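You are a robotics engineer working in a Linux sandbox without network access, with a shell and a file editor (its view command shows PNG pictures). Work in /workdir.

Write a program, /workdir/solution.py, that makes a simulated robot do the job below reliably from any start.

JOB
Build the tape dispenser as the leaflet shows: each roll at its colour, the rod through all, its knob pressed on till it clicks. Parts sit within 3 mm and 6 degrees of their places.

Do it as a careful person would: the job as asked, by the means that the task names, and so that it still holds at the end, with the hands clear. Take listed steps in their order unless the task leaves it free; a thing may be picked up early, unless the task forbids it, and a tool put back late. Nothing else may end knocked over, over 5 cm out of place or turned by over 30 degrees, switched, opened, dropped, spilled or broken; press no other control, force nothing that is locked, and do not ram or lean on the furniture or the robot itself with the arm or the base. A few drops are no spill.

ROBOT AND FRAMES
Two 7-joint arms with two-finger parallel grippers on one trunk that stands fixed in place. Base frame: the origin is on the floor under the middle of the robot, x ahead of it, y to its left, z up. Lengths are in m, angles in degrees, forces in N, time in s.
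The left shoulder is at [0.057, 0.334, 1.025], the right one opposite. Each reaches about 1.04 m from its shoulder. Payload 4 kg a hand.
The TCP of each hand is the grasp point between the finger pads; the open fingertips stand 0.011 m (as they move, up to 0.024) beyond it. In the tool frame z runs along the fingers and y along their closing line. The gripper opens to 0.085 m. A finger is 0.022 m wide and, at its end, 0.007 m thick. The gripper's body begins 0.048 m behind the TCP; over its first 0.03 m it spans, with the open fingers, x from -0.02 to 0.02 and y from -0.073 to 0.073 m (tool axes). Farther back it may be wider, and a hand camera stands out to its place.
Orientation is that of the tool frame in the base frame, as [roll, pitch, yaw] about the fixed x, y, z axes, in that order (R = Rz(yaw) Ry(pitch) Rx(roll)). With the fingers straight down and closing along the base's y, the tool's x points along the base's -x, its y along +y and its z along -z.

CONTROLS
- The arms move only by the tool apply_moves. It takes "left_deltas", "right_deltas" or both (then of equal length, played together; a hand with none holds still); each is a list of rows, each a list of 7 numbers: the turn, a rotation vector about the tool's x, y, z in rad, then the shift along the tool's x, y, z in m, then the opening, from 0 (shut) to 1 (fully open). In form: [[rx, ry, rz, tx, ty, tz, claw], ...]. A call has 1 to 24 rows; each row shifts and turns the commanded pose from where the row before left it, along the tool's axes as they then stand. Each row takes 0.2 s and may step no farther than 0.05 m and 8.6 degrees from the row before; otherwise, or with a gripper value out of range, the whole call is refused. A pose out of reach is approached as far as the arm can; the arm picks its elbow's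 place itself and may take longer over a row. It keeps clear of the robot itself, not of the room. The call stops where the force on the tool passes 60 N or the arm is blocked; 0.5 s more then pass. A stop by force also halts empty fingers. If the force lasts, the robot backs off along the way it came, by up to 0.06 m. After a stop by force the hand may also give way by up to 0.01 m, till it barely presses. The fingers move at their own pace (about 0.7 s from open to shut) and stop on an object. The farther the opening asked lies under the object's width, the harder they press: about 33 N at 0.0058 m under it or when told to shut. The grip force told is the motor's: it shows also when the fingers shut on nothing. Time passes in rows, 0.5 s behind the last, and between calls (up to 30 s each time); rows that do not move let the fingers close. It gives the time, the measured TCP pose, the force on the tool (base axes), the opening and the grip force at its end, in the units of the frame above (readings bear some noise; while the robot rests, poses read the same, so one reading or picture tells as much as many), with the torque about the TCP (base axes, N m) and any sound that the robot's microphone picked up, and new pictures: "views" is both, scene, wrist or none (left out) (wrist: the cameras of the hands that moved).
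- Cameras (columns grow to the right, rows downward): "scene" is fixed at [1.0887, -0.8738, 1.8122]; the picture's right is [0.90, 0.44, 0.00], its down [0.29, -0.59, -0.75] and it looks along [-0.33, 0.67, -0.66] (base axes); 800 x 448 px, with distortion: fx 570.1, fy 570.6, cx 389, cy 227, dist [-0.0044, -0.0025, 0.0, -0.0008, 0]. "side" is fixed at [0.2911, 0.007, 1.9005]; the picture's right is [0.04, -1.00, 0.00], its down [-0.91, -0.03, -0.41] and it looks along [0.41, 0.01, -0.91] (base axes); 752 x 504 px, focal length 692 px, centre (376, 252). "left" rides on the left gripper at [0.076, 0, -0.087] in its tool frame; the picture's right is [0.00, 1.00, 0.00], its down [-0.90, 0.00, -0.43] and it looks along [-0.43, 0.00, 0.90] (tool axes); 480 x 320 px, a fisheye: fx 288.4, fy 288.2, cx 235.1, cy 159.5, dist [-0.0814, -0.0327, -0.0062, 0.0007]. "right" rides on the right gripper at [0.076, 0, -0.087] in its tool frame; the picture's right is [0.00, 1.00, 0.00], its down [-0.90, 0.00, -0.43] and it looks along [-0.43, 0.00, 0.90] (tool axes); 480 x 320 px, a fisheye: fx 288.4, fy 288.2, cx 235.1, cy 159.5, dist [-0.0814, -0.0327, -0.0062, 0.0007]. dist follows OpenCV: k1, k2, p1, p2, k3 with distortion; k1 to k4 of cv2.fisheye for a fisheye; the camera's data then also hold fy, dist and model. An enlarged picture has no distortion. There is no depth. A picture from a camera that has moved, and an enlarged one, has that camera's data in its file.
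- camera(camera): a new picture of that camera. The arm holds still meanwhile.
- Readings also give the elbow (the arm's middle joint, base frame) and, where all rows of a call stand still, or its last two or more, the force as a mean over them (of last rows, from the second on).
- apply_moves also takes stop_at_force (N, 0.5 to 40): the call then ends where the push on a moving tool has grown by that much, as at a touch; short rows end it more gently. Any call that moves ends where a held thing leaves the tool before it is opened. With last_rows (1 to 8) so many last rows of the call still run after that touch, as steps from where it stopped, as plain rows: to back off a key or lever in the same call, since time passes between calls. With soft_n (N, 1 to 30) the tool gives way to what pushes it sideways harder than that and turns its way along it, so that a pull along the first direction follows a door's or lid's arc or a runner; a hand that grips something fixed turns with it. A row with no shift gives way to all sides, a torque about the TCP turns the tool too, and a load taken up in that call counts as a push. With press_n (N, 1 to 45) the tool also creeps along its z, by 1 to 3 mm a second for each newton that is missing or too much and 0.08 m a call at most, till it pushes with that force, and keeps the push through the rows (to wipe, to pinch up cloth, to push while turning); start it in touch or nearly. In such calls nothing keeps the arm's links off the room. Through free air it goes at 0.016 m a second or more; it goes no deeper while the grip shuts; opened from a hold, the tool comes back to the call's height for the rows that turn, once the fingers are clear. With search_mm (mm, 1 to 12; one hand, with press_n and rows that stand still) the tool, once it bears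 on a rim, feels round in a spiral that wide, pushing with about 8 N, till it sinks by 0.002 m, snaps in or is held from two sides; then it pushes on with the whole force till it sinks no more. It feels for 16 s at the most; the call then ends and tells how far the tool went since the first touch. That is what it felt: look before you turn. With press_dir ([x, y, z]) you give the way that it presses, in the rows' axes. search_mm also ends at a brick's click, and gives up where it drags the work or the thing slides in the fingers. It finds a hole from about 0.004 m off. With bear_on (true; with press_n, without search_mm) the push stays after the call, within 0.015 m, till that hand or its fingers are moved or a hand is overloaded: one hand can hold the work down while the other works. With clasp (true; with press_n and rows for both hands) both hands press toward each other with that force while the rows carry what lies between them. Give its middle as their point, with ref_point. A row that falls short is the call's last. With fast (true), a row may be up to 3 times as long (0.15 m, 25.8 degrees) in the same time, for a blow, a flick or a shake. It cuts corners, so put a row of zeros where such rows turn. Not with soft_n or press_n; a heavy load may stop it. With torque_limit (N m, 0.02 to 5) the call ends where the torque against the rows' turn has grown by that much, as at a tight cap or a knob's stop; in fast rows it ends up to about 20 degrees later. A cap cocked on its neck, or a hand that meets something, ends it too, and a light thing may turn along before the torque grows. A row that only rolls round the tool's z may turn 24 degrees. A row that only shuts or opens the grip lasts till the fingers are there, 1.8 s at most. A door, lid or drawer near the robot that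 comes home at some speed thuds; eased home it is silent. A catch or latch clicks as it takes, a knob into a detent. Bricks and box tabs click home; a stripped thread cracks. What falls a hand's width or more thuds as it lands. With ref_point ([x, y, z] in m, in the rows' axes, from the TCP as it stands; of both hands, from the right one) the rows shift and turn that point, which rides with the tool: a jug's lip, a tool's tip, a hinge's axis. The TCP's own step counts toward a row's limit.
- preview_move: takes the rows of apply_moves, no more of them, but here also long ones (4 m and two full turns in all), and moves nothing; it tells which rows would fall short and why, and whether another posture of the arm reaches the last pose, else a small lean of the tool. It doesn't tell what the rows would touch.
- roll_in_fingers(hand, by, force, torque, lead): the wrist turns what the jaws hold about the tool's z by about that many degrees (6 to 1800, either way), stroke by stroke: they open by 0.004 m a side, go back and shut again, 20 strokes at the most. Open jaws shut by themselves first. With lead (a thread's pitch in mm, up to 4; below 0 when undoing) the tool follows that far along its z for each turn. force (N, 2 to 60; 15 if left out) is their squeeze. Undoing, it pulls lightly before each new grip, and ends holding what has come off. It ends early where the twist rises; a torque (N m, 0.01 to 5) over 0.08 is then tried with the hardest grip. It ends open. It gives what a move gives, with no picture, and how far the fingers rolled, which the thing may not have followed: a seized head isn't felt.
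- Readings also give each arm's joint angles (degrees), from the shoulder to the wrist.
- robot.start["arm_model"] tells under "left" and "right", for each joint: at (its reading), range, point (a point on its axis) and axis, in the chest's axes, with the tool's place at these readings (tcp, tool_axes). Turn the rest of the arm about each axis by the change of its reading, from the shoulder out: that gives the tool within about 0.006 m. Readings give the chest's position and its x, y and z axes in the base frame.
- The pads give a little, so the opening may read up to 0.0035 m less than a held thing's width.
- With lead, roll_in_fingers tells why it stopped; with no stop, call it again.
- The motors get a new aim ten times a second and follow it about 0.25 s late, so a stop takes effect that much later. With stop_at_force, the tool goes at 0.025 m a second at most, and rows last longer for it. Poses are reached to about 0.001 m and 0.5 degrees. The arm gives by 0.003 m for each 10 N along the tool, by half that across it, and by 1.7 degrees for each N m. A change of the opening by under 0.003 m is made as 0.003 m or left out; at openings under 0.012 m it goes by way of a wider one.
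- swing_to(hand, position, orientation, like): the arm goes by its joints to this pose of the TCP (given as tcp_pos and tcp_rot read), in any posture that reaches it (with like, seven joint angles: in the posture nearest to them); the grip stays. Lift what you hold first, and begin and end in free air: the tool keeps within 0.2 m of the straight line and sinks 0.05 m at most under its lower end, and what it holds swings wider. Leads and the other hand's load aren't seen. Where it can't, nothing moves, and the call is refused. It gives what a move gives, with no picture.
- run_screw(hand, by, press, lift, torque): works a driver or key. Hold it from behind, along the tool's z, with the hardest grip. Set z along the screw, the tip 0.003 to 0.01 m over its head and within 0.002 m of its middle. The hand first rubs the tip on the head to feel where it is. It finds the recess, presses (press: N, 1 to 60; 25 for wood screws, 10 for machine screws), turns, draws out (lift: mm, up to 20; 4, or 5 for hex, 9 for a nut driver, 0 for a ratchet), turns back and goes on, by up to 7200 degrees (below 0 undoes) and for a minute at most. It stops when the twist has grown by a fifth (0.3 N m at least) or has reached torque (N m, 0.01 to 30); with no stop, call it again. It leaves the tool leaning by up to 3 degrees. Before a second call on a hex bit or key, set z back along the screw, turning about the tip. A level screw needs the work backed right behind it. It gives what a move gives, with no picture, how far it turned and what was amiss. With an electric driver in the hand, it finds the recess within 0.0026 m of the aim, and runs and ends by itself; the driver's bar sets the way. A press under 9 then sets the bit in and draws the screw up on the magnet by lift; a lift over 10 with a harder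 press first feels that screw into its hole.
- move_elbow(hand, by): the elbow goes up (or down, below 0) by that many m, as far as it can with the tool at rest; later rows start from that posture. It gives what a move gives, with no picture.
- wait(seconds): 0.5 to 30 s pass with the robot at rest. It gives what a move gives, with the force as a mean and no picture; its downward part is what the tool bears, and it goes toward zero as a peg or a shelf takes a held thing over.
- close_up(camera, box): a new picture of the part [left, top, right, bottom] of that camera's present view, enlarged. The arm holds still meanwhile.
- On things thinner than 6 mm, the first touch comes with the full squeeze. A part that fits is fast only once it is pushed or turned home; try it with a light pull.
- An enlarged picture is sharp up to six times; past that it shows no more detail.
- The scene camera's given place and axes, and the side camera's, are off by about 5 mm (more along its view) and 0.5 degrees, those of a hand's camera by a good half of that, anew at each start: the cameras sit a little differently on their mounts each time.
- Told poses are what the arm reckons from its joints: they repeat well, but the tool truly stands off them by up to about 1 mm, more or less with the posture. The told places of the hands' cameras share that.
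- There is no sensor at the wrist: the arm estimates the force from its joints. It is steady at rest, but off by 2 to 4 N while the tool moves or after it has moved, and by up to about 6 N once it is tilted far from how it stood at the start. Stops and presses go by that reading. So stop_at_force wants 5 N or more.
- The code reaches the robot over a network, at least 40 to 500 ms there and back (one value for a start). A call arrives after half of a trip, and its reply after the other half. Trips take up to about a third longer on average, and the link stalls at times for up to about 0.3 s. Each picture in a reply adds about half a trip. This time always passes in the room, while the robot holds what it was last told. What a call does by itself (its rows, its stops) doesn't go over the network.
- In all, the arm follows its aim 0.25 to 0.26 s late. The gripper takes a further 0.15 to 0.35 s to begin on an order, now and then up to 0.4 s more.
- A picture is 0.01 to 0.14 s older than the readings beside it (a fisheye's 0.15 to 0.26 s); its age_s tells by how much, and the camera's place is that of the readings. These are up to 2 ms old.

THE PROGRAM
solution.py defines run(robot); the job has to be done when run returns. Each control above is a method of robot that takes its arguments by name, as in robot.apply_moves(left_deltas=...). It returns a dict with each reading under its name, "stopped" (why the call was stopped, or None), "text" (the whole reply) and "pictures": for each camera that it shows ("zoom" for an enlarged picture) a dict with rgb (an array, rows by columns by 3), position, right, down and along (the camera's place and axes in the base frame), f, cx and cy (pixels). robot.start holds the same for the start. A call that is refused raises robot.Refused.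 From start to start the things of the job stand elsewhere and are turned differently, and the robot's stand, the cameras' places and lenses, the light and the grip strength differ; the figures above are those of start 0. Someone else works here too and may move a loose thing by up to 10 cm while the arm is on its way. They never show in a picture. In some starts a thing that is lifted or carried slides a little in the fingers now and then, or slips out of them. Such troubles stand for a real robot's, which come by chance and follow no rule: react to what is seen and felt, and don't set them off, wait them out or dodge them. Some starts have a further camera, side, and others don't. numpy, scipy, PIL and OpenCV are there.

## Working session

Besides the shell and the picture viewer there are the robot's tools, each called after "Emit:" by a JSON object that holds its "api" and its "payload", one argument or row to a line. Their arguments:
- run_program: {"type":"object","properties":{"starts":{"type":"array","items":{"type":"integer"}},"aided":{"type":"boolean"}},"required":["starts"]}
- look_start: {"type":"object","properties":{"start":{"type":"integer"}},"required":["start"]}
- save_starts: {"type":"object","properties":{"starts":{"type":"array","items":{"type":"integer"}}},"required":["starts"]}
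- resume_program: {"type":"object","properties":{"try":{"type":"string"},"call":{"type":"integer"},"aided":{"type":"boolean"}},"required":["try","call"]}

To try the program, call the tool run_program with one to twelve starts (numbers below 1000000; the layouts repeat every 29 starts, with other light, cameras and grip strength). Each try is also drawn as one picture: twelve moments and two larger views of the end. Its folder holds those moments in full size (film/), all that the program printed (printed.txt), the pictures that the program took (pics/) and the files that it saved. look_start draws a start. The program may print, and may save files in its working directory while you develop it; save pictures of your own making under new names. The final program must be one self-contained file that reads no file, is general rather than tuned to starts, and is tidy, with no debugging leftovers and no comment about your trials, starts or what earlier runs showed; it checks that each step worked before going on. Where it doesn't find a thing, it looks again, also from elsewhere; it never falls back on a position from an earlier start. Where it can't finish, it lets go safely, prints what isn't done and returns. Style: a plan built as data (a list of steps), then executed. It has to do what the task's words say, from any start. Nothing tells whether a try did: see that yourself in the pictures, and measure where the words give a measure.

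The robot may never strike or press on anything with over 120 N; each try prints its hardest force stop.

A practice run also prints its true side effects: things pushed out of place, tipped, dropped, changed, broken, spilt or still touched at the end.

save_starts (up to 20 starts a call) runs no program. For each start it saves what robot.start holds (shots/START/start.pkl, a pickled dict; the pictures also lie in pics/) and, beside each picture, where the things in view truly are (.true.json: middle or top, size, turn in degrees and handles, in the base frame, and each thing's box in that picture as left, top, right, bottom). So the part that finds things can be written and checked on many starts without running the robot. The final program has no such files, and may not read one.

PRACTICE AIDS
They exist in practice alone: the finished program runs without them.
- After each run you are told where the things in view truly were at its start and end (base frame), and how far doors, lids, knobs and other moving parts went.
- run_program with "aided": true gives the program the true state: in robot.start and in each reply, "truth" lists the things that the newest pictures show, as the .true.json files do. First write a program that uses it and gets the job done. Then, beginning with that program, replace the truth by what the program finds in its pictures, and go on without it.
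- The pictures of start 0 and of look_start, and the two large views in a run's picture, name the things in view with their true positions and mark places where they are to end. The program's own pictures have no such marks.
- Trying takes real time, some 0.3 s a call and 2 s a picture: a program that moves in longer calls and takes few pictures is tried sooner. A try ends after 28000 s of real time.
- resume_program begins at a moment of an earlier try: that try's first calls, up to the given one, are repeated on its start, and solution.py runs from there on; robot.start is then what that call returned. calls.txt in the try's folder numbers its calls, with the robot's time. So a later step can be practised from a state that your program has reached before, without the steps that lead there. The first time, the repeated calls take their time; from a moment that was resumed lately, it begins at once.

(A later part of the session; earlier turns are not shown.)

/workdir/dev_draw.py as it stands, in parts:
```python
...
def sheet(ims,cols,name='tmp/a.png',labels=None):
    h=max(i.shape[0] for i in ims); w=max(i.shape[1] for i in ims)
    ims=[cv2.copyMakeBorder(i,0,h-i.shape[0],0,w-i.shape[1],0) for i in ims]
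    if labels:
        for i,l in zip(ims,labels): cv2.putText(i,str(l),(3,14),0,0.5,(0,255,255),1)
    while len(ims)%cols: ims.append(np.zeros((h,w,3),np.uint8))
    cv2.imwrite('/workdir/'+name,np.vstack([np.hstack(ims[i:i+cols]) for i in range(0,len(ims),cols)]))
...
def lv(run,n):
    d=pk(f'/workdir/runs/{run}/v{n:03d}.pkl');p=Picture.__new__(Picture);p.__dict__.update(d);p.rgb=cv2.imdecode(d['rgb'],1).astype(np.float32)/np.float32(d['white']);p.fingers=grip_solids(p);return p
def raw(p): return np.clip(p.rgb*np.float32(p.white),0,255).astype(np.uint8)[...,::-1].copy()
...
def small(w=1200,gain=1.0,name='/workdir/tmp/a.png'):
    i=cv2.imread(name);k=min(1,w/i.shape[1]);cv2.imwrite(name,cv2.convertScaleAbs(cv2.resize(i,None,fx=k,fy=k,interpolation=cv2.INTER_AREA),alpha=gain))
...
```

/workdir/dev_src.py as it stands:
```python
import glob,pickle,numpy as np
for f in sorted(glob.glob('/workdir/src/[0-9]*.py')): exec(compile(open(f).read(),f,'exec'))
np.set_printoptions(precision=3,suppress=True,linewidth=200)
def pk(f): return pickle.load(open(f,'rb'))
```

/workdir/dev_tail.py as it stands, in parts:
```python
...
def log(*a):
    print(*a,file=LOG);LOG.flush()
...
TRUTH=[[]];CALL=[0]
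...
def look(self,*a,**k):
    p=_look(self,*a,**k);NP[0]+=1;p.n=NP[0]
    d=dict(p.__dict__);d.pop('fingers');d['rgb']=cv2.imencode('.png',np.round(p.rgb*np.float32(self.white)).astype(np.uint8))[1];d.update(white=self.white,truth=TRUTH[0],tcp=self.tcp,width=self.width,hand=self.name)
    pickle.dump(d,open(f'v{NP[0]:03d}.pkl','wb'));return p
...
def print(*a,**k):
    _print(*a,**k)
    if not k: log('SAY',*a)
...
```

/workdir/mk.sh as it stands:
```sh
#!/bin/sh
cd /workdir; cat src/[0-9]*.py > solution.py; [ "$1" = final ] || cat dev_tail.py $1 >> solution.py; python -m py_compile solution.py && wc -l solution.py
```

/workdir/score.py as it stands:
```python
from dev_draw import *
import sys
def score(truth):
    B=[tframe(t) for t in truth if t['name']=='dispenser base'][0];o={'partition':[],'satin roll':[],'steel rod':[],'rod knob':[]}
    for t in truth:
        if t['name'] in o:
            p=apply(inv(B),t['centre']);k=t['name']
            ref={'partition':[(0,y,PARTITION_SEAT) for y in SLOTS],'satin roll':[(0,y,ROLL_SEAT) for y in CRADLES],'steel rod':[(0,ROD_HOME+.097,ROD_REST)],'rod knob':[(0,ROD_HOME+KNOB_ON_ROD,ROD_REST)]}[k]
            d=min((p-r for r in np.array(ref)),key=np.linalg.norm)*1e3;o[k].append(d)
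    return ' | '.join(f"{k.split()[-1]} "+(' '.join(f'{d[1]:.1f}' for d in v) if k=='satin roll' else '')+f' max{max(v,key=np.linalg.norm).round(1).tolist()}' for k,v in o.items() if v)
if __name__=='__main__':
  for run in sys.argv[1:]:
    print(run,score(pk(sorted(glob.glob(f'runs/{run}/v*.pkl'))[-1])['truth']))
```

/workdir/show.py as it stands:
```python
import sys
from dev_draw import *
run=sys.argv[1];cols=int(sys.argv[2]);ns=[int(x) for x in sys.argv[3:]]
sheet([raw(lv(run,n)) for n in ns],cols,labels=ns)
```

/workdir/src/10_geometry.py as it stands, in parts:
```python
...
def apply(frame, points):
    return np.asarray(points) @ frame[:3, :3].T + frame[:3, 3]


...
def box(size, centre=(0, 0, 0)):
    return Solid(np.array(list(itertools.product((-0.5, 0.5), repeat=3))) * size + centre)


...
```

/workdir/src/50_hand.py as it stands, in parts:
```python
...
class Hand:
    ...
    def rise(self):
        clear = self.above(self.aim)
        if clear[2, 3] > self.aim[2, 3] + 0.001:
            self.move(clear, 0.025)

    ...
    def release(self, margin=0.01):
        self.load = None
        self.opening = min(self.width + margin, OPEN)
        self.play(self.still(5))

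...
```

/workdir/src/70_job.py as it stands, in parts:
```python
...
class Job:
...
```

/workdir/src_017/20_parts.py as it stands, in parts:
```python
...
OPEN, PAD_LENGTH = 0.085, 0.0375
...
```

Emit:
{"api": "run_program", "payload": {
  "starts": [1,8,9],
  "aided": true
}}

```text
start 1: the program ran to its end; ended at 487 s after 378 calls; force stops 0; side effects: none; picture: runs/019_start1/film.png
truly, at the start (base frame, m): dispenser base middle [0.721, 0.155, 0.752], turned -87.0 degrees; partition middle [0.712, 0.507, 0.771], turned -89.0 degrees; partition middle [0.712, 0.469, 0.771], turned -89.0 degrees; partition middle [0.712, 0.431, 0.771], turned -89.0 degrees; partition middle [0.713, 0.393, 0.771], turned -89.0 degrees; partition middle [0.713, 0.355, 0.771], turned -89.0 degrees; partition middle [0.714, 0.317, 0.771], turned -89.0 degrees; satin roll middle [0.732, -0.185, 0.772], turned -96.0 degrees; satin roll middle [0.748, -0.033, 0.772], turned -96.0 degrees; satin roll middle [0.727, -0.236, 0.772], turned -96.0 degrees; satin roll middle [0.738, -0.135, 0.772], turned -96.0 degrees; satin roll middle [0.743, -0.084, 0.772], turned -96.0 degrees; steel rod middle [0.643, -0.126, 0.758], turned 174.0 degrees; rod knob middle [0.622, 0.365, 0.755], turned 1.0 degrees; satin roll tray middle [0.699, -0.131, 0.749], turned -96.0 degrees; partition tray middle [0.678, 0.411, 0.748], turned -89.0 degrees
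truly, at the end (base frame, m): dispenser base middle [0.725, 0.155, 0.752], turned -86.0 degrees; partition middle [0.731, 0.068, 0.775], turned -86.0 degrees; partition middle [0.729, 0.103, 0.775], turned -86.0 degrees; partition middle [0.726, 0.138, 0.775], turned -86.0 degrees; partition middle [0.724, 0.172, 0.775], turned -86.0 degrees; partition middle [0.722, 0.207, 0.775], turned -86.0 degrees; partition middle [0.719, 0.241, 0.775], turned -86.0 degrees; satin roll middle [0.72, 0.225, 0.782], turned -86.0 degrees; satin roll middle [0.722, 0.189, 0.782], turned -86.0 degrees; satin roll middle [0.725, 0.153, 0.782], turned -86.0 degrees; satin roll middle [0.728, 0.12, 0.782], turned -86.0 degrees; satin roll middle [0.73, 0.087, 0.782], turned -86.0 degrees; steel rod middle [0.724, 0.152, 0.785], turned -176.0 degrees; rod knob middle [0.718, 0.258, 0.785], turned 4.0 degrees; partition tray middle [0.678, 0.411, 0.748], turned -89.0 degrees; yellow t-shirt middle [0.778, -0.506, 0.77], its own corners (two of the hem, then the upper outer ends) [[0.767, -0.474, 0.749], [0.76, -0.5, 0.741], [0.692, -0.564, 0.741], [0.878, -0.479, 0.742]], the middle of its top edge [0.795, -0.55, 0.742], 21% lying open
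partition into slot 1: the partition slipped out of the left hand
The dispenser is built.

start 8: the program ran to its end; ended at 630 s after 376 calls; force stops 0; side effects: none; picture: runs/019_start8/film.png
truly, at the start (base frame, m): dispenser base middle [0.746, 0.105, 0.752], turned -89.0 degrees; partition middle [0.727, 0.452, 0.771], turned -89.0 degrees; partition middle [0.727, 0.414, 0.771], turned -89.0 degrees; partition middle [0.728, 0.376, 0.771], turned -89.0 degrees; partition middle [0.728, 0.338, 0.771], turned -89.0 degrees; partition middle [0.729, 0.3, 0.771], turned -89.0 degrees; partition middle [0.729, 0.262, 0.771], turned -89.0 degrees; satin roll middle [0.729, -0.242, 0.772], turned -75.0 degrees; satin roll middle [0.69, -0.094, 0.772], turned -75.0 degrees; satin roll middle [0.742, -0.291, 0.772], turned -75.0 degrees; satin roll middle [0.716, -0.193, 0.772], turned -75.0 degrees; satin roll middle [0.703, -0.143, 0.772], turned -75.0 degrees; steel rod middle [0.624, -0.218, 0.758], turned -165.0 degrees; rod knob middle [0.637, 0.31, 0.755], turned 1.0 degrees; satin roll tray middle [0.679, -0.203, 0.749], turned -75.0 degrees
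truly, at the end (base frame, m): dispenser base middle [0.749, 0.105, 0.752], turned -88.0 degrees; partition middle [0.752, 0.019, 0.775], turned -88.0 degrees; partition middle [0.751, 0.054, 0.775], turned -88.0 degrees; partition middle [0.75, 0.088, 0.775], turned -88.0 degrees; partition middle [0.749, 0.122, 0.775], turned -88.0 degrees; partition middle [0.748, 0.157, 0.775], turned -88.0 degrees; partition middle [0.746, 0.191, 0.775], turned -88.0 degrees; satin roll middle [0.747, 0.175, 0.782], turned -88.0 degrees; satin roll middle [0.748, 0.141, 0.782], turned -88.0 degrees; satin roll middle [0.749, 0.106, 0.782], turned -88.0 degrees; satin roll middle [0.751, 0.071, 0.782], turned -88.0 degrees; satin roll middle [0.752, 0.036, 0.782], turned -88.0 degrees; steel rod middle [0.749, 0.103, 0.785], turned -178.0 degrees; rod knob middle [0.746, 0.209, 0.785], turned 2.0 degrees; partition tray middle [0.693, 0.357, 0.748], turned -89.0 degrees; yellow t-shirt middle [0.778, -0.556, 0.77], its own corners (two of the hem, then the upper outer ends) [[0.767, -0.524, 0.749], [0.76, -0.55, 0.741], [0.692, -0.614, 0.741], [0.878, -0.529, 0.742]], the middle of its top edge [0.795, -0.6, 0.742], 21% lying open
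partition into slot 5: the partition slipped out of the left hand
The dispenser is built.

start 9: the program ran to its end; ended at 574 s after 372 calls; force stops 0; side effects: none; picture: runs/019_start9/film.png
truly, at the start (base frame, m): dispenser base middle [0.716, 0.153, 0.752], turned -85.0 degrees; partition middle [0.735, 0.505, 0.771], turned -90.0 degrees; partition middle [0.735, 0.467, 0.771], turned -90.0 degrees; partition middle [0.735, 0.429, 0.771], turned -90.0 degrees; partition middle [0.735, 0.391, 0.771], turned -90.0 degrees; partition middle [0.735, 0.353, 0.771], turned -90.0 degrees; partition middle [0.735, 0.315, 0.771], turned -90.0 degrees; satin roll middle [0.738, -0.184, 0.772], turned -82.0 degrees; satin roll middle [0.715, -0.033, 0.772], turned -82.0 degrees; satin roll middle [0.745, -0.235, 0.772], turned -82.0 degrees; satin roll middle [0.73, -0.134, 0.772], turned -82.0 degrees; satin roll middle [0.723, -0.083, 0.772], turned -82.0 degrees; steel rod middle [0.636, -0.149, 0.758], turned -172.0 degrees; rod knob middle [0.644, 0.364, 0.755], turned 0.0 degrees
truly, at the end (base frame, m): dispenser base middle [0.716, 0.153, 0.752], turned -85.0 degrees; partition middle [0.723, 0.067, 0.775], turned -85.0 degrees; partition middle [0.721, 0.102, 0.775], turned -85.0 degrees; partition middle [0.718, 0.136, 0.775], turned -85.0 degrees; partition middle [0.715, 0.171, 0.775], turned -85.0 degrees; partition middle [0.712, 0.205, 0.775], turned -85.0 degrees; partition middle [0.709, 0.239, 0.775], turned -85.0 degrees; satin roll middle [0.71, 0.224, 0.782], turned -85.0 degrees; satin roll middle [0.713, 0.188, 0.782], turned -85.0 degrees; satin roll middle [0.716, 0.154, 0.782], turned -85.0 degrees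; satin roll middle [0.719, 0.119, 0.782], turned -85.0 degrees; satin roll middle [0.722, 0.084, 0.782], turned -85.0 degrees; steel rod middle [0.717, 0.15, 0.785], turned -175.0 degrees; rod knob middle [0.709, 0.27, 0.76], turned 47.0 degrees; partition tray middle [0.7, 0.41, 0.748], turned -90.0 degrees; satin roll tray middle [0.691, -0.14, 0.749], turned -82.0 degrees
knob onto the rod: the knob is not where it was
knob pressed till it clicks: the knob cannot be gripped where it lies
knob pressed till it clicks: the knob cannot be gripped where it lies
knob pressed till it clicks: the knob cannot be gripped where it lies
Not done: knob pressed till it clicks; last look at rod, rolls and knob; hands clear
```

```bash
cd /workdir && python score.py 019_start1 019_start8; grep -A400 "STEP.*knob onto" runs/019_start9/log.txt | sed 's/  */ /g; s/\[ /[/g; s/ q \[[^]]*\]//' | cut -c1-150 | grep -v "examine\|search" | sed -n '14,62p'
```

```text
019_start1 partition  max[0.6, 0.0, 0.0] | roll 0.8 -0.6 -2.0 -0.4 1.2 max[-0.1, -2.0, 0.0] | rod  max[-1.2, -0.2, -0.5] | knob  max[0.2, -0.0, -0.5]
019_start8 partition  max[0.2, 1.0, 0.0] | roll 0.6 1.3 1.0 0.7 0.3 max[0.3, 1.3, 0.0] | rod  max[-0.1, 0.8, -0.5] | knob  max[0.6, 0.8, -0.5]
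 #298 t443.9 apply l p [570. 362.9 928.7] F [-1.3, -0.9, 0.7] w 0.0365
 #300 t447.3 apply l p [568.4 437. 901.3] F [-1.1, -1.3, 1.3] w 0.0365
 #302 t449.6 apply l p [582.7 567.1 849.2] F [-0.6, -2.1, 0.9] w 0.0365
 #304 t451.8 apply l p [552.1 436.7 847.3] F [-1.4, -1.7, 1.0] w 0.0365
 #306 t454.5 apply l p [582.6 306.9 849.6] F [-0.4, -1.3, 0.8] w 0.0365
 hole 0.86
 hole 0.14
 #308 t463.4 apply l p [608.5 376.2 853.8] F [-1.3, -2.5, -0.8] w 0.0365
 #309 t466.1 apply l p [634.8 445.4 849.7] F [-1.8, -1.7, -1.7] w 0.0365
 #310 f114 v[96] pick_up knob 0.70/0.52/51 d [-0.2 -0.5 -2.1 0. 0. 0.2] err [-0.2 0. -1.7] yaw -0.3 tilt 90
 #311 t467.8 apply l p [635.1 444.6 819.4] F [-0.8, 0.3, 0.8] w 0.0365
 #312 t470.6 feel l p [635.4 444.9 775.1] F [-0.5, -0.6, 0.0] w 0.0365
 #313 f115 v[97] pick_up knob 0.63/0.46/38 d [0.1 -1.8 -0.1 -0.3 0. -0.4] err [0.4 -1.6 -1.8] yaw -0.7 tilt 90
 #314 t472.3 apply l p [635.3 445. 774.9] F [-0.2, -1.2, 0.0] w 0.0213
 #315 t473.7 apply l p [635.3 445.4 799.9] F [-1.3, -0.3, -0.5] w 0.0213
 #316 t475.2 apply l p [635.2 444.6 857.4] F [-1.4, -1.4, -1.3] w 0.0213
 #317 t477.8 apply l p [622. 326.6 872.7] F [-1.7, -2.2, 1.2] w 0.0213
 #318 t480.7 apply l p [609.7 209.4 888.3] F [-2.2, 0.4, 0.9] w 0.0213
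 #319 f116 v[98] track_base base 0.89/0.79/391 d [0.3 0.1 -0.2 0. 0. -0. ] err [0.3 0.4 -0. ] yaw -0.4 tilt 0
 #320 t483.7 apply r p [602.3 -225.1 940.4] F [-1.0, -1.3, 1.8] w 0.0
 #321 t486.4 apply r p [725.2 8. 849.7] F [0.4, 0.4, 2.9] w 0.0
 #322 t487.9 apply r p [725.5 8. 800.5] F [-1.6, -0.7, 1.5] w 0.0
 #323 t489.5 apply r p [724.7 22.6 800.4] F [-0.7, -2.5, 1.7] w 0.0
 #324 t491.9 apply l p [657.5 251.2 871.7] F [-1.6, -2.0, 0.3] w 0.0213
 #325 t494.5 apply l p [705.1 294.3 856.7] F [-1.8, 0.0, -1.6] w 0.0213
 #326 t496.0 apply l p [705.1 295.2 806.4] F [-0.9, -0.4, 0.7] w 0.0213
 #327 f117 v[99] track_load knob 0.93/0.84/39 d [-0. -0.9 -0. -1. 0. -0.1] err [-0.1 -1.1 -1. ] yaw -0.5 tilt 90
 #327 f118 v[99] track_load knob 0.57/0.41/30 d [-0.3 14.3 17.4 0.8 0. -0.2] err [-1.5 14.1 8.4] yaw -0.6 tilt 90
 #327 f119 v[99] track_load knob 0.22/0.17/13 d [-0.3 -6.1 3.9 3.5 -0. -0.1] err [0.1 -6.2 -13.1] yaw -0.5 tilt 90
 #328 f120 v[100] offer_knob sight 0.80/0.66/36 d [0.1 0.1 -0.5 0. 0. 0. ] err [0.5 0.5 -0.5] yaw -0.4 tilt 0
 #329 t498.4 apply l p [705.8 284.4 807.5] F [-1.3, -0.3, 0.2] w 0.0213
 #330 t501.0 feel l p [707.4 269.7 806.6] F [-1.6, 1.2, -0.7] w 0.0213
 #331 t503.1 apply l p [707.3 269.6 806.6] F [-1.7, 1.1, -0.4] w 0.0329
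 #332 t504.8 apply l p [704.5 294.7 806.3] F [-1.9, -1.0, 1.0] w 0.0329
 #332 t504.8 apply r p [725.9 7.1 800.6] F [-1.7, -0.7, 1.8] w 0.0
STEP #332 knob pressed till it clicks
 #333 t506.7 apply l p [704.8 294.5 837.3] F [-0.1, 0.1, 0.1] w 0.0847
 #334 t508.8 apply l p [672. 266.7 863.1] F [-1.6, -1.3, 0.0] w 0.0847
 #335 t511.6 apply l p [637.4 238.1 888.7] F [-0.2, -1.7, 0.1] w 0.0847
 #336 f121 v[101] track_base base 0.93/0.84/407 d [-0.4 0.2 0.1 0. 0. 0. ] err [-0.1 0.5 0.1] yaw -0.3 tilt 0
 #337 f122 v[102] offset knob 0.29/0.20/19 d [0.5 3.2 0.2 -1.7 0. 1. ] err [-1.4 -7.9 25.8] yaw -41.4 tilt 158
 #338 t514.0 apply r p [725.3 7.8 850.7] F [0.0, -1.3, 1.2] w 0.0
 #339 t516.4 apply r p [602.8 -227. 940.2] F [0.5, -2.0, 2.4] w 0.0
 #340 t518.9 apply r p [479.9 -460.5 1029.1] F [-1.3, -0.6, 1.8] w 0.0
 #341 t520.3 apply l p [636.3 258.7 934.1] F [0.3, -1.4, 1.8] w 0.0847
 #343 t522.6 apply l p [651. 388. 864.3] F [-1.7, -3.1, 0.1] w 0.0847
 #345 t525.3 apply l p [597.1 257.2 861. ] F [-1.5, -1.9, 1.7] w 0.0847
 #347 t528.6 apply l p [651.5 128.3 865.5] F [1.2, -1.8, 0.8] w 0.0847
 hole 0.20
```

```bash
cd /workdir && python - <<'E'
from dev_draw import *
r='019_start9'
for n in (99,100,101):
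    p=lv(r,n);print([(t['name'],t['centre'],t['yaw'],t['tilt']) for t in p.truth if t['name'] in('steel rod','rod knob','dispenser base')])
sheet([raw(lv(r,n)) for n in (97,99,100,101)],4,labels=[97,99,100,101]);small(1500,1.5)
E
grep -A400 "STEP.*knob onto" runs/019_start8/log.txt | sed 's/  */ /g; s/\[ /[/g; s/ q \[[^]]*\]//' | cut -c1-150 | grep -B3 -A8 "sight" | head -14
```

```text
[('dispenser base', [0.716, 0.153, 0.752], -85.0, 0), ('steel rod', [0.717, 0.151, 0.785], -175.0, 90), ('rod knob', [0.706, 0.285, 0.786], 5.0, 90)]
[('dispenser base', [0.716, 0.153, 0.752], -85.0, 0), ('steel rod', [0.717, 0.151, 0.785], -175.0, 90), ('rod knob', [0.706, 0.285, 0.787], 5.0, 90)]
[('dispenser base', [0.716, 0.153, 0.752], -85.0, 0), ('steel rod', [0.717, 0.15, 0.785], -175.0, 90), ('rod knob', [0.709, 0.27, 0.76], 47.0, 158)]
 #316 f113 v[95] track_load knob 0.93/0.92/51 d [0. -0.1 0.4 0.2 0. 0.2] err [-0.2 -1. -0.8] yaw -2.5 tilt 90
 #316 f114 v[95] track_load knob 0.28/0.16/14 d [0.1 4.5 5.3 -3.3 -0. 0.1] err [-0.6 3.6 -3.9] yaw -2.9 tilt 90
 #316 f115 v[95] track_load knob 0.37/0.20/26 d [0.6 -5.2 -1.6 -6.2 0. 0.1] err [0.7 -6.1 -18.8] yaw -3.1 tilt 90
 #317 f116 v[96] offer_knob sight 0.73/0.36/33 d [0.3 -0. -0.1 0. 0. 0. ] err [0.7 0.3 0.2] yaw 0.1 tilt 0
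 #318 t534.5 apply l p [743.4 235.1 806.1] F [0.5, 1.4, 0.7] w 0.0216
 #319 t537.2 feel l p [743.9 218.7 805.9] F [0.7, 1.4, 0.3] w 0.0216
 #320 t539.5 apply l p [743.8 218.7 806.7] F [0.9, 1.1, 0.4] w 0.0328
 #321 t541.4 apply l p [743. 243.8 806.4] F [0.9, -0.2, 0.6] w 0.0328
 #321 t541.4 apply r p [748.2 -42.9 801.2] F [1.0, 3.2, -3.3] w 0.0
STEP #321 knob pressed till it clicks
 #322 t543.4 apply l p [743.2 244.3 841.6] F [0.2, 0.4, -0.5] w 0.0848
 #323 t545.9 apply l p [707.9 218.3 867.3] F [1.4, 1.1, 0.7] w 0.0848
```

View /workdir/tmp/a.png

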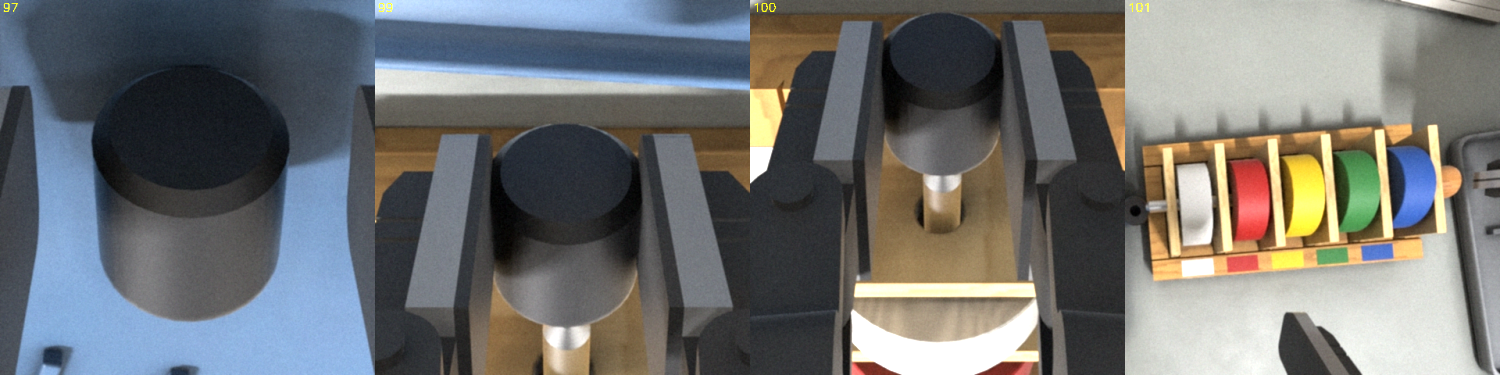

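```bash
cd /workdir && cat > exp8.py <<'E'

def _run(robot):
    job=Job(robot);h=job.left;h.lens=robot.camera(camera='left')['pictures']['left']
    def see(tag):
        h.look(apply(h.tcp,box((.06,.05,.06),(0,0,.02)).vertices));log(tag,[(t['centre'],t['yaw'],t['tilt']) for t in TRUTH[0] if 'rod' in t['name']])
    see('held');h.release(0.011);see('open')
    for i in range(2):
        robot.wait(seconds=3);see('wait')
E
./mk.sh exp8.py
```

```text
1659 solution.py
```

Emit:
{"api": "resume_program", "payload": {
  "try": "019_start9",
  "call": 330,
  "aided": true
}}

```text
start 9: the program ran to its end; ended at 513 s after 8 calls; force stops 0; side effects: dispenser rod is still touched; picture: runs/020_start9/film.png
truly, at the start (base frame, m): dispenser base middle [0.716, 0.153, 0.752], turned -85.0 degrees; partition middle [0.735, 0.505, 0.771], turned -90.0 degrees; partition middle [0.735, 0.467, 0.771], turned -90.0 degrees; partition middle [0.735, 0.429, 0.771], turned -90.0 degrees; partition middle [0.735, 0.391, 0.771], turned -90.0 degrees; partition middle [0.735, 0.353, 0.771], turned -90.0 degrees; partition middle [0.735, 0.315, 0.771], turned -90.0 degrees; satin roll middle [0.738, -0.184, 0.772], turned -82.0 degrees; satin roll middle [0.715, -0.033, 0.772], turned -82.0 degrees; satin roll middle [0.745, -0.235, 0.772], turned -82.0 degrees; satin roll middle [0.73, -0.134, 0.772], turned -82.0 degrees; satin roll middle [0.723, -0.083, 0.772], turned -82.0 degrees; steel rod middle [0.636, -0.149, 0.758], turned -172.0 degrees; rod knob middle [0.644, 0.364, 0.755], turned 0.0 degrees
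truly, at the end (base frame, m): dispenser base middle [0.716, 0.153, 0.752], turned -85.0 degrees; partition middle [0.723, 0.067, 0.775], turned -85.0 degrees; partition middle [0.721, 0.102, 0.775], turned -85.0 degrees; partition middle [0.718, 0.136, 0.775], turned -85.0 degrees; partition middle [0.715, 0.171, 0.775], turned -85.0 degrees; partition middle [0.712, 0.205, 0.775], turned -85.0 degrees; partition middle [0.709, 0.24, 0.775], turned -85.0 degrees; satin roll middle [0.71, 0.224, 0.782], turned -85.0 degrees; satin roll middle [0.713, 0.188, 0.782], turned -85.0 degrees; satin roll middle [0.716, 0.154, 0.782], turned -85.0 degrees; satin roll middle [0.719, 0.119, 0.782], turned -85.0 degrees; satin roll middle [0.722, 0.084, 0.782], turned -85.0 degrees; steel rod middle [0.717, 0.151, 0.785], turned -175.0 degrees; rod knob middle [0.708, 0.26, 0.783], turned 14.0 degrees; partition tray middle [0.7, 0.41, 0.748], turned -90.0 degrees; satin roll tray middle [0.691, -0.14, 0.749], turned -82.0 degrees
```

```bash
cd /workdir && r=$(ls runs | tail -1); cut -c1-150 runs/$r/log.txt; python show.py $r 4 1 2 3 4; python -c "
from dev_draw import *
small(1500,1.5)"
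```

```text
held [([0.717, 0.151, 0.785], -174.0, 90), ([0.708, 0.26, 0.786], 4.0, 89)]
    #3 t504.0 apply l p [707.4 269.4 806.6] F [-1.5, 1.1, -0.4] w 0.0329 q [ 15  63  41  59 -52  75 -69]
open [([0.717, 0.151, 0.785], -175.0, 90), ([0.708, 0.26, 0.783], 14.0, 99)]
wait [([0.717, 0.151, 0.785], -175.0, 90), ([0.708, 0.26, 0.783], 14.0, 99)]
wait [([0.717, 0.151, 0.785], -175.0, 90), ([0.708, 0.26, 0.783], 14.0, 99)]
```

View /workdir/tmp/a.png

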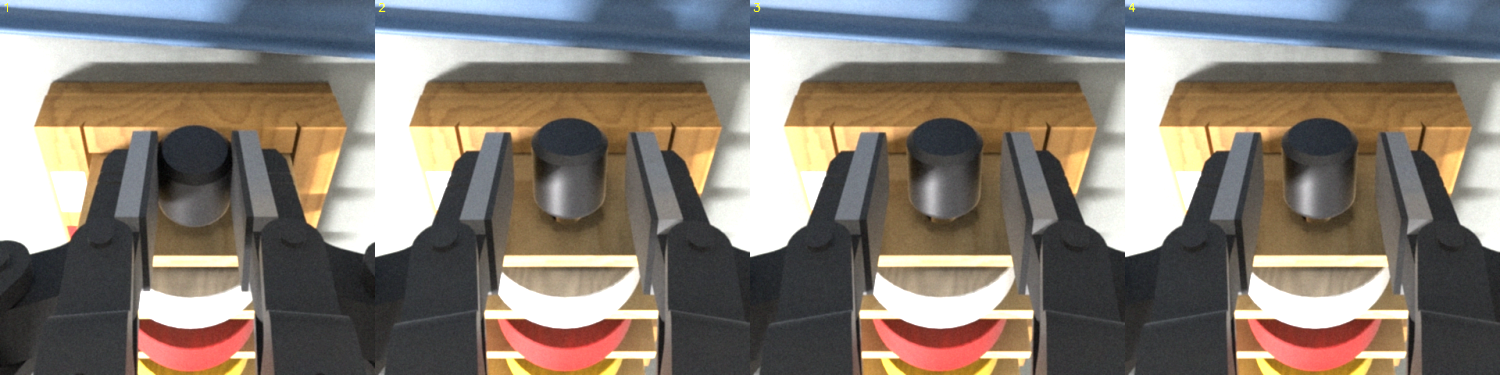

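```bash
cd /workdir && cat > exp8.py <<'E'

def _run(robot):
    job=Job(robot);h=job.left;h.lens=robot.camera(camera='left')['pictures']['left']
    def see(tag):
        robot.camera(camera='scene');log(tag,[(t['centre'],t['yaw'],t['tilt']) for t in TRUTH[0] if 'rod' in t['name']])
    see('back');h.opening=OPEN;h.rise();see('up')
    for i in range(4):
        robot.wait(seconds=5);see('wait')
E
./mk.sh exp8.py
```

```text
1659 solution.py
```

Emit:
{"api": "resume_program", "payload": {
  "try": "019_start9",
  "call": 332,
  "aided": true
}}

```text
start 9: the program ran to its end; ended at 532 s after 12 calls; force stops 0; side effects: none; picture: runs/021_start9/film.png
truly, at the start (base frame, m): dispenser base middle [0.716, 0.153, 0.752], turned -85.0 degrees; partition middle [0.735, 0.505, 0.771], turned -90.0 degrees; partition middle [0.735, 0.467, 0.771], turned -90.0 degrees; partition middle [0.735, 0.429, 0.771], turned -90.0 degrees; partition middle [0.735, 0.391, 0.771], turned -90.0 degrees; partition middle [0.735, 0.353, 0.771], turned -90.0 degrees; partition middle [0.735, 0.315, 0.771], turned -90.0 degrees; satin roll middle [0.738, -0.184, 0.772], turned -82.0 degrees; satin roll middle [0.715, -0.033, 0.772], turned -82.0 degrees; satin roll middle [0.745, -0.235, 0.772], turned -82.0 degrees; satin roll middle [0.73, -0.134, 0.772], turned -82.0 degrees; satin roll middle [0.723, -0.083, 0.772], turned -82.0 degrees; steel rod middle [0.636, -0.149, 0.758], turned -172.0 degrees; rod knob middle [0.644, 0.364, 0.755], turned 0.0 degrees
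truly, at the end (base frame, m): dispenser base middle [0.716, 0.153, 0.752], turned -85.0 degrees; partition middle [0.723, 0.067, 0.775], turned -85.0 degrees; partition middle [0.721, 0.102, 0.775], turned -85.0 degrees; partition middle [0.718, 0.136, 0.775], turned -85.0 degrees; partition middle [0.715, 0.171, 0.775], turned -85.0 degrees; partition middle [0.712, 0.205, 0.775], turned -85.0 degrees; partition middle [0.709, 0.239, 0.775], turned -85.0 degrees; satin roll middle [0.71, 0.224, 0.782], turned -85.0 degrees; satin roll middle [0.713, 0.188, 0.782], turned -85.0 degrees; satin roll middle [0.716, 0.154, 0.782], turned -85.0 degrees; satin roll middle [0.719, 0.119, 0.782], turned -85.0 degrees; satin roll middle [0.722, 0.084, 0.782], turned -85.0 degrees; steel rod middle [0.717, 0.15, 0.785], turned -175.0 degrees; rod knob middle [0.709, 0.27, 0.76], turned 47.0 degrees; partition tray middle [0.7, 0.41, 0.748], turned -90.0 degrees; satin roll tray middle [0.691, -0.14, 0.749], turned -82.0 degrees
```

```bash
cd /workdir && r=$(ls runs | tail -1); cut -c1-150 runs/$r/log.txt; for r in 019_start1 019_start8; do grep -A400 "STEP.*knob pressed" runs/$r/log.txt | sed 's/  */ /g; s/\[ /[/g; s/ q \[[^]]*\]//' | cut -c1-130 | grep -E "offset (knob|rod)|w 0.0( |$)" | tail -26| grep -v " r p" | tail -13; done
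```

```text
back [([0.717, 0.15, 0.785], -175.0, 90), ([0.709, 0.27, 0.76], 47.0, 158)]
    #3 t507.4 apply l p [704.8 294.8 837.8] F [0.1, -0.6, 0.5] w 0.0847 q [ 13  60  43  58 -51  79 -68]
up [([0.717, 0.15, 0.785], -175.0, 90), ([0.709, 0.27, 0.76], 47.0, 158)]
wait [([0.717, 0.15, 0.785], -175.0, 90), ([0.709, 0.27, 0.76], 47.0, 158)]
wait [([0.717, 0.15, 0.785], -175.0, 90), ([0.709, 0.27, 0.76], 47.0, 158)]
wait [([0.717, 0.15, 0.785], -175.0, 90), ([0.709, 0.27, 0.76], 47.0, 158)]
wait [([0.717, 0.15, 0.785], -175.0, 90), ([0.709, 0.27, 0.76], 47.0, 158)]
 #335 t440.0 apply l p [715. 302.4 808. ] F [1.0, 0.6, 3.3] w 0.0
 #336 t441.6 apply l p [716. 286.5 808.5] F [-0.4, 0.1, 3.5] w 0.0
 #337 t443.7 apply l p [716. 286.1 808.5] F [-0.5, 5.9, 3.7] w 0.0
 #338 t445.9 apply l p [716.3 285.9 809. ] F [-0.7, 11.5, 2.6] w 0.0
 #339 t448.0 apply l p [716.7 284.9 809.3] F [-2.1, 17.8, 4.9] w 0.0 heard: snap
 #340 t449.6 apply l p [716.2 286.6 808.7] F [0.1, 5.4, 3.5] w 0.0
 #341 t451.1 apply l p [716. 285.6 808.9] F [1.0, 5.3, 2.1] w 0.0
 #342 t453.5 apply l p [713.4 320.8 808.3] F [0.4, -0.8, 1.4] w 0.0
 #343 t454.6 apply l p [713.5 320.9 850.7] F [-0.1, 0.8, 1.5] w 0.0
 #344 t456.8 apply l p [596.8 390.7 939.6] F [1.4, 1.1, 1.2] w 0.0
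 #345 t459.4 apply l p [479.9 459.7 1030.3] F [2.1, -0.4, 1.9] w 0.0
 #351 f122 v[102] offset rod 1.00/1.00/35 d [-2.1 1.4 0.9 1.1 0. -0.3] err [-0.4 -0.1 3.8] yaw -0.2 tilt 90
 #377 f134 v[114] offset knob 0.54/0.44/38 d [0.5 1.5 -0.2 -0.5 0. -0.5] err [0.2 0.2 1.5] yaw -0.3 tilt 90
 #334 t566.5 apply l p [743.1 236.7 807.9] F [-0.3, 6.8, 1.7] w 0.0
 #335 t569.0 apply l p [744. 236.6 807.9] F [-0.9, 12.3, 2.4] w 0.0
 #336 t571.5 apply l p [744.2 236.6 808. ] F [-1.8, 18.3, 3.4] w 0.0
 #337 t574.0 apply l p [744.6 236.1 808.5] F [-2.8, 25.3, 3.8] w 0.0
 #338 t576.5 apply l p [744.6 235.3 808.7] F [-1.8, 30.2, 6.4] w 0.0 heard: snap
 #339 t578.3 apply l p [743.5 237.2 808.1] F [1.4, 9.4, 2.6] w 0.0
 #340 t580.2 apply l p [743.7 236.4 808.4] F [0.6, 8.0, 3.0] w 0.0
 #341 t582.9 apply l p [742.5 269. 807.5] F [1.3, -0.6, 1.8] w 0.0
 #342 t584.5 apply l p [741.8 268.9 851.1] F [1.4, 0.1, 0.4] w 0.0
 #343 t586.9 apply l p [611.3 364.2 940.4] F [1.4, -0.9, 0.4] w 0.0
 #344 t589.7 apply l p [480.4 460.4 1030.2] F [0.8, 2.2, 0.4] w 0.0
 #350 f120 v[100] offset rod 0.82/0.73/28 d [-1.8 1.2 0.3 1.1 0. -0.7] err [-0.1 -0.5 3.2] yaw -0.4 tilt 90
 #375 f132 v[112] offset knob 0.61/0.39/43 d [0.5 0.8 -0.9 0.6 0. -0.7] err [0. -0.4 -0.2] yaw -0.4 tilt 90
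```

```bash
cd /workdir && grep -A400 "STEP.*knob pressed" runs/019_start9/log.txt | sed 's/  */ /g; s/\[ /[/g' | grep -E "examine|hole|search" | head -9 | cut -c1-160; cat t_edge.py | head -30; python show.py 019_start9 4 103 104 105 106;python -c "
from dev_draw import *
small(1400,1.3)"
```

```text
 #348 search v[103, 104, 105, 106] knob 5.6s 0.49 [709 270 762 105 -12 8] err [-0.2 -0.2 1.9] y| 0.46 [711 269 761 -78 -28 -24] err [2.1 -0.8 0.6] y|
 #348 f123 v[103, 104, 105, 106] examine knob 0.18/0.05/40 d [0.1 -2.1 -9.4 6.3 0. 3.2] err [-1.4 -13.2 16.2] yaw -39.1 tilt 158
 #348 f124 v[103, 104, 105, 106] examine knob 0.61/0.46/121 d [-0.4 -2. 0.7 1.9 0. -10. ] err [-0.2 -0.3 -0.3] yaw -55.9 tilt 158
 #348 f125 v[103, 104, 105, 106] examine knob 0.36/0.11/78 d [-0.1 1.4 0. 2.5 0. 5.8] err [2.8 -0.6 -0.7] yaw 67.1 tilt 158
 #348 f126 v[103, 104, 105, 106] examine knob 0.23/0.04/42 d [1.1 -2.3 -2.7 4.6 0. -3.6] err [19.3 -0.4 -11.4] yaw 41.4 tilt 158
 #348 f127 v[103, 104, 105, 106] examine knob 0.63/0.50/129 d [-0. 1.5 0.2 1. -0. 0.5] err [-0.1 0.4 -1.7] yaw -54.0 tilt 158
 hole 0.20
 hole 2.96
 #352 search v[108] knob 1.7s 0.65 [708 269 806 99 -69 8] err [-0.7 -0.9 46.2] y| 0.62 [712 270 782 -45 -40 81] err [2.8 -0.1 22.3] y|
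from t_reach import *
rng=np.random.default_rng(1)
for s in (1,4,6,22,7):
  o=[]
  for case in range(10):
    j,sc=mkjob(s);isroll=case>=8
    for y,p in zip(SLOTS,sc.partitions[1:]+sc.partitions[:1]*isroll): p.place=shift(0,y,PARTITION_SEAT)
    sc.move_base(sc.base.frame);p=sc.rolls['white'] if isroll else sc.partitions[0];F=p.frame
    side=90 if case%2 else -90
    if isroll: p.frame=F@shift(-0.07,0,-0.018)@turn('x',side) if case==8 else F@shift(0.10,0,-0.022)@turn('x',side);sc.rod.doubtful=True
    elif case<4: p.frame=F@shift(0,-0.05,-0.012)@turn('z',rng.uniform(-20,20))@turn('x',side)
    elif case<6: p.frame=F@shift(-0.075,-0.05,-0.024)@turn('z',rng.uniform(-180,180))@turn('x',side)
    else: p.frame=F@shift(0,-0.06,-0.014)@turn('x',side+rng.choice([-16,16]))
    place=shift(0,CRADLES[0],ROLL_RELEASE) if isroll else shift(0,SLOTS[-1],PARTITION_SEAT);t0=time.time();r='NONE'
    for h in j.hands:
        c=j.edge_choice(h,p,place,0)
        if c:
            fr,c2=j.meeting(h,p,c.grasp.tool,c.grasp.width,j.endings(sc.other(h),p,place,0));A=fr@c.grasp.tool;B=fr@c2.frame@c2.grasp.tool
            r=f"{h.name[0]}{c.grasp.width*1e3:.0f} c{c.grasp.cost:.2f} t{ang(c.frame@c.grasp.tool)} q{h.posture_for(c.frame@c.grasp.tool)[6]:.0f}/{h.posture_for(A)[6]:.0f}/{sc.other(h).posture_for(B)[6]:.0f} V{ang(A)},{ang(B)}";break
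    o.append(f'{r} {time.time()-t0:.0f}s')
  print(s,' | '.join(o))
```

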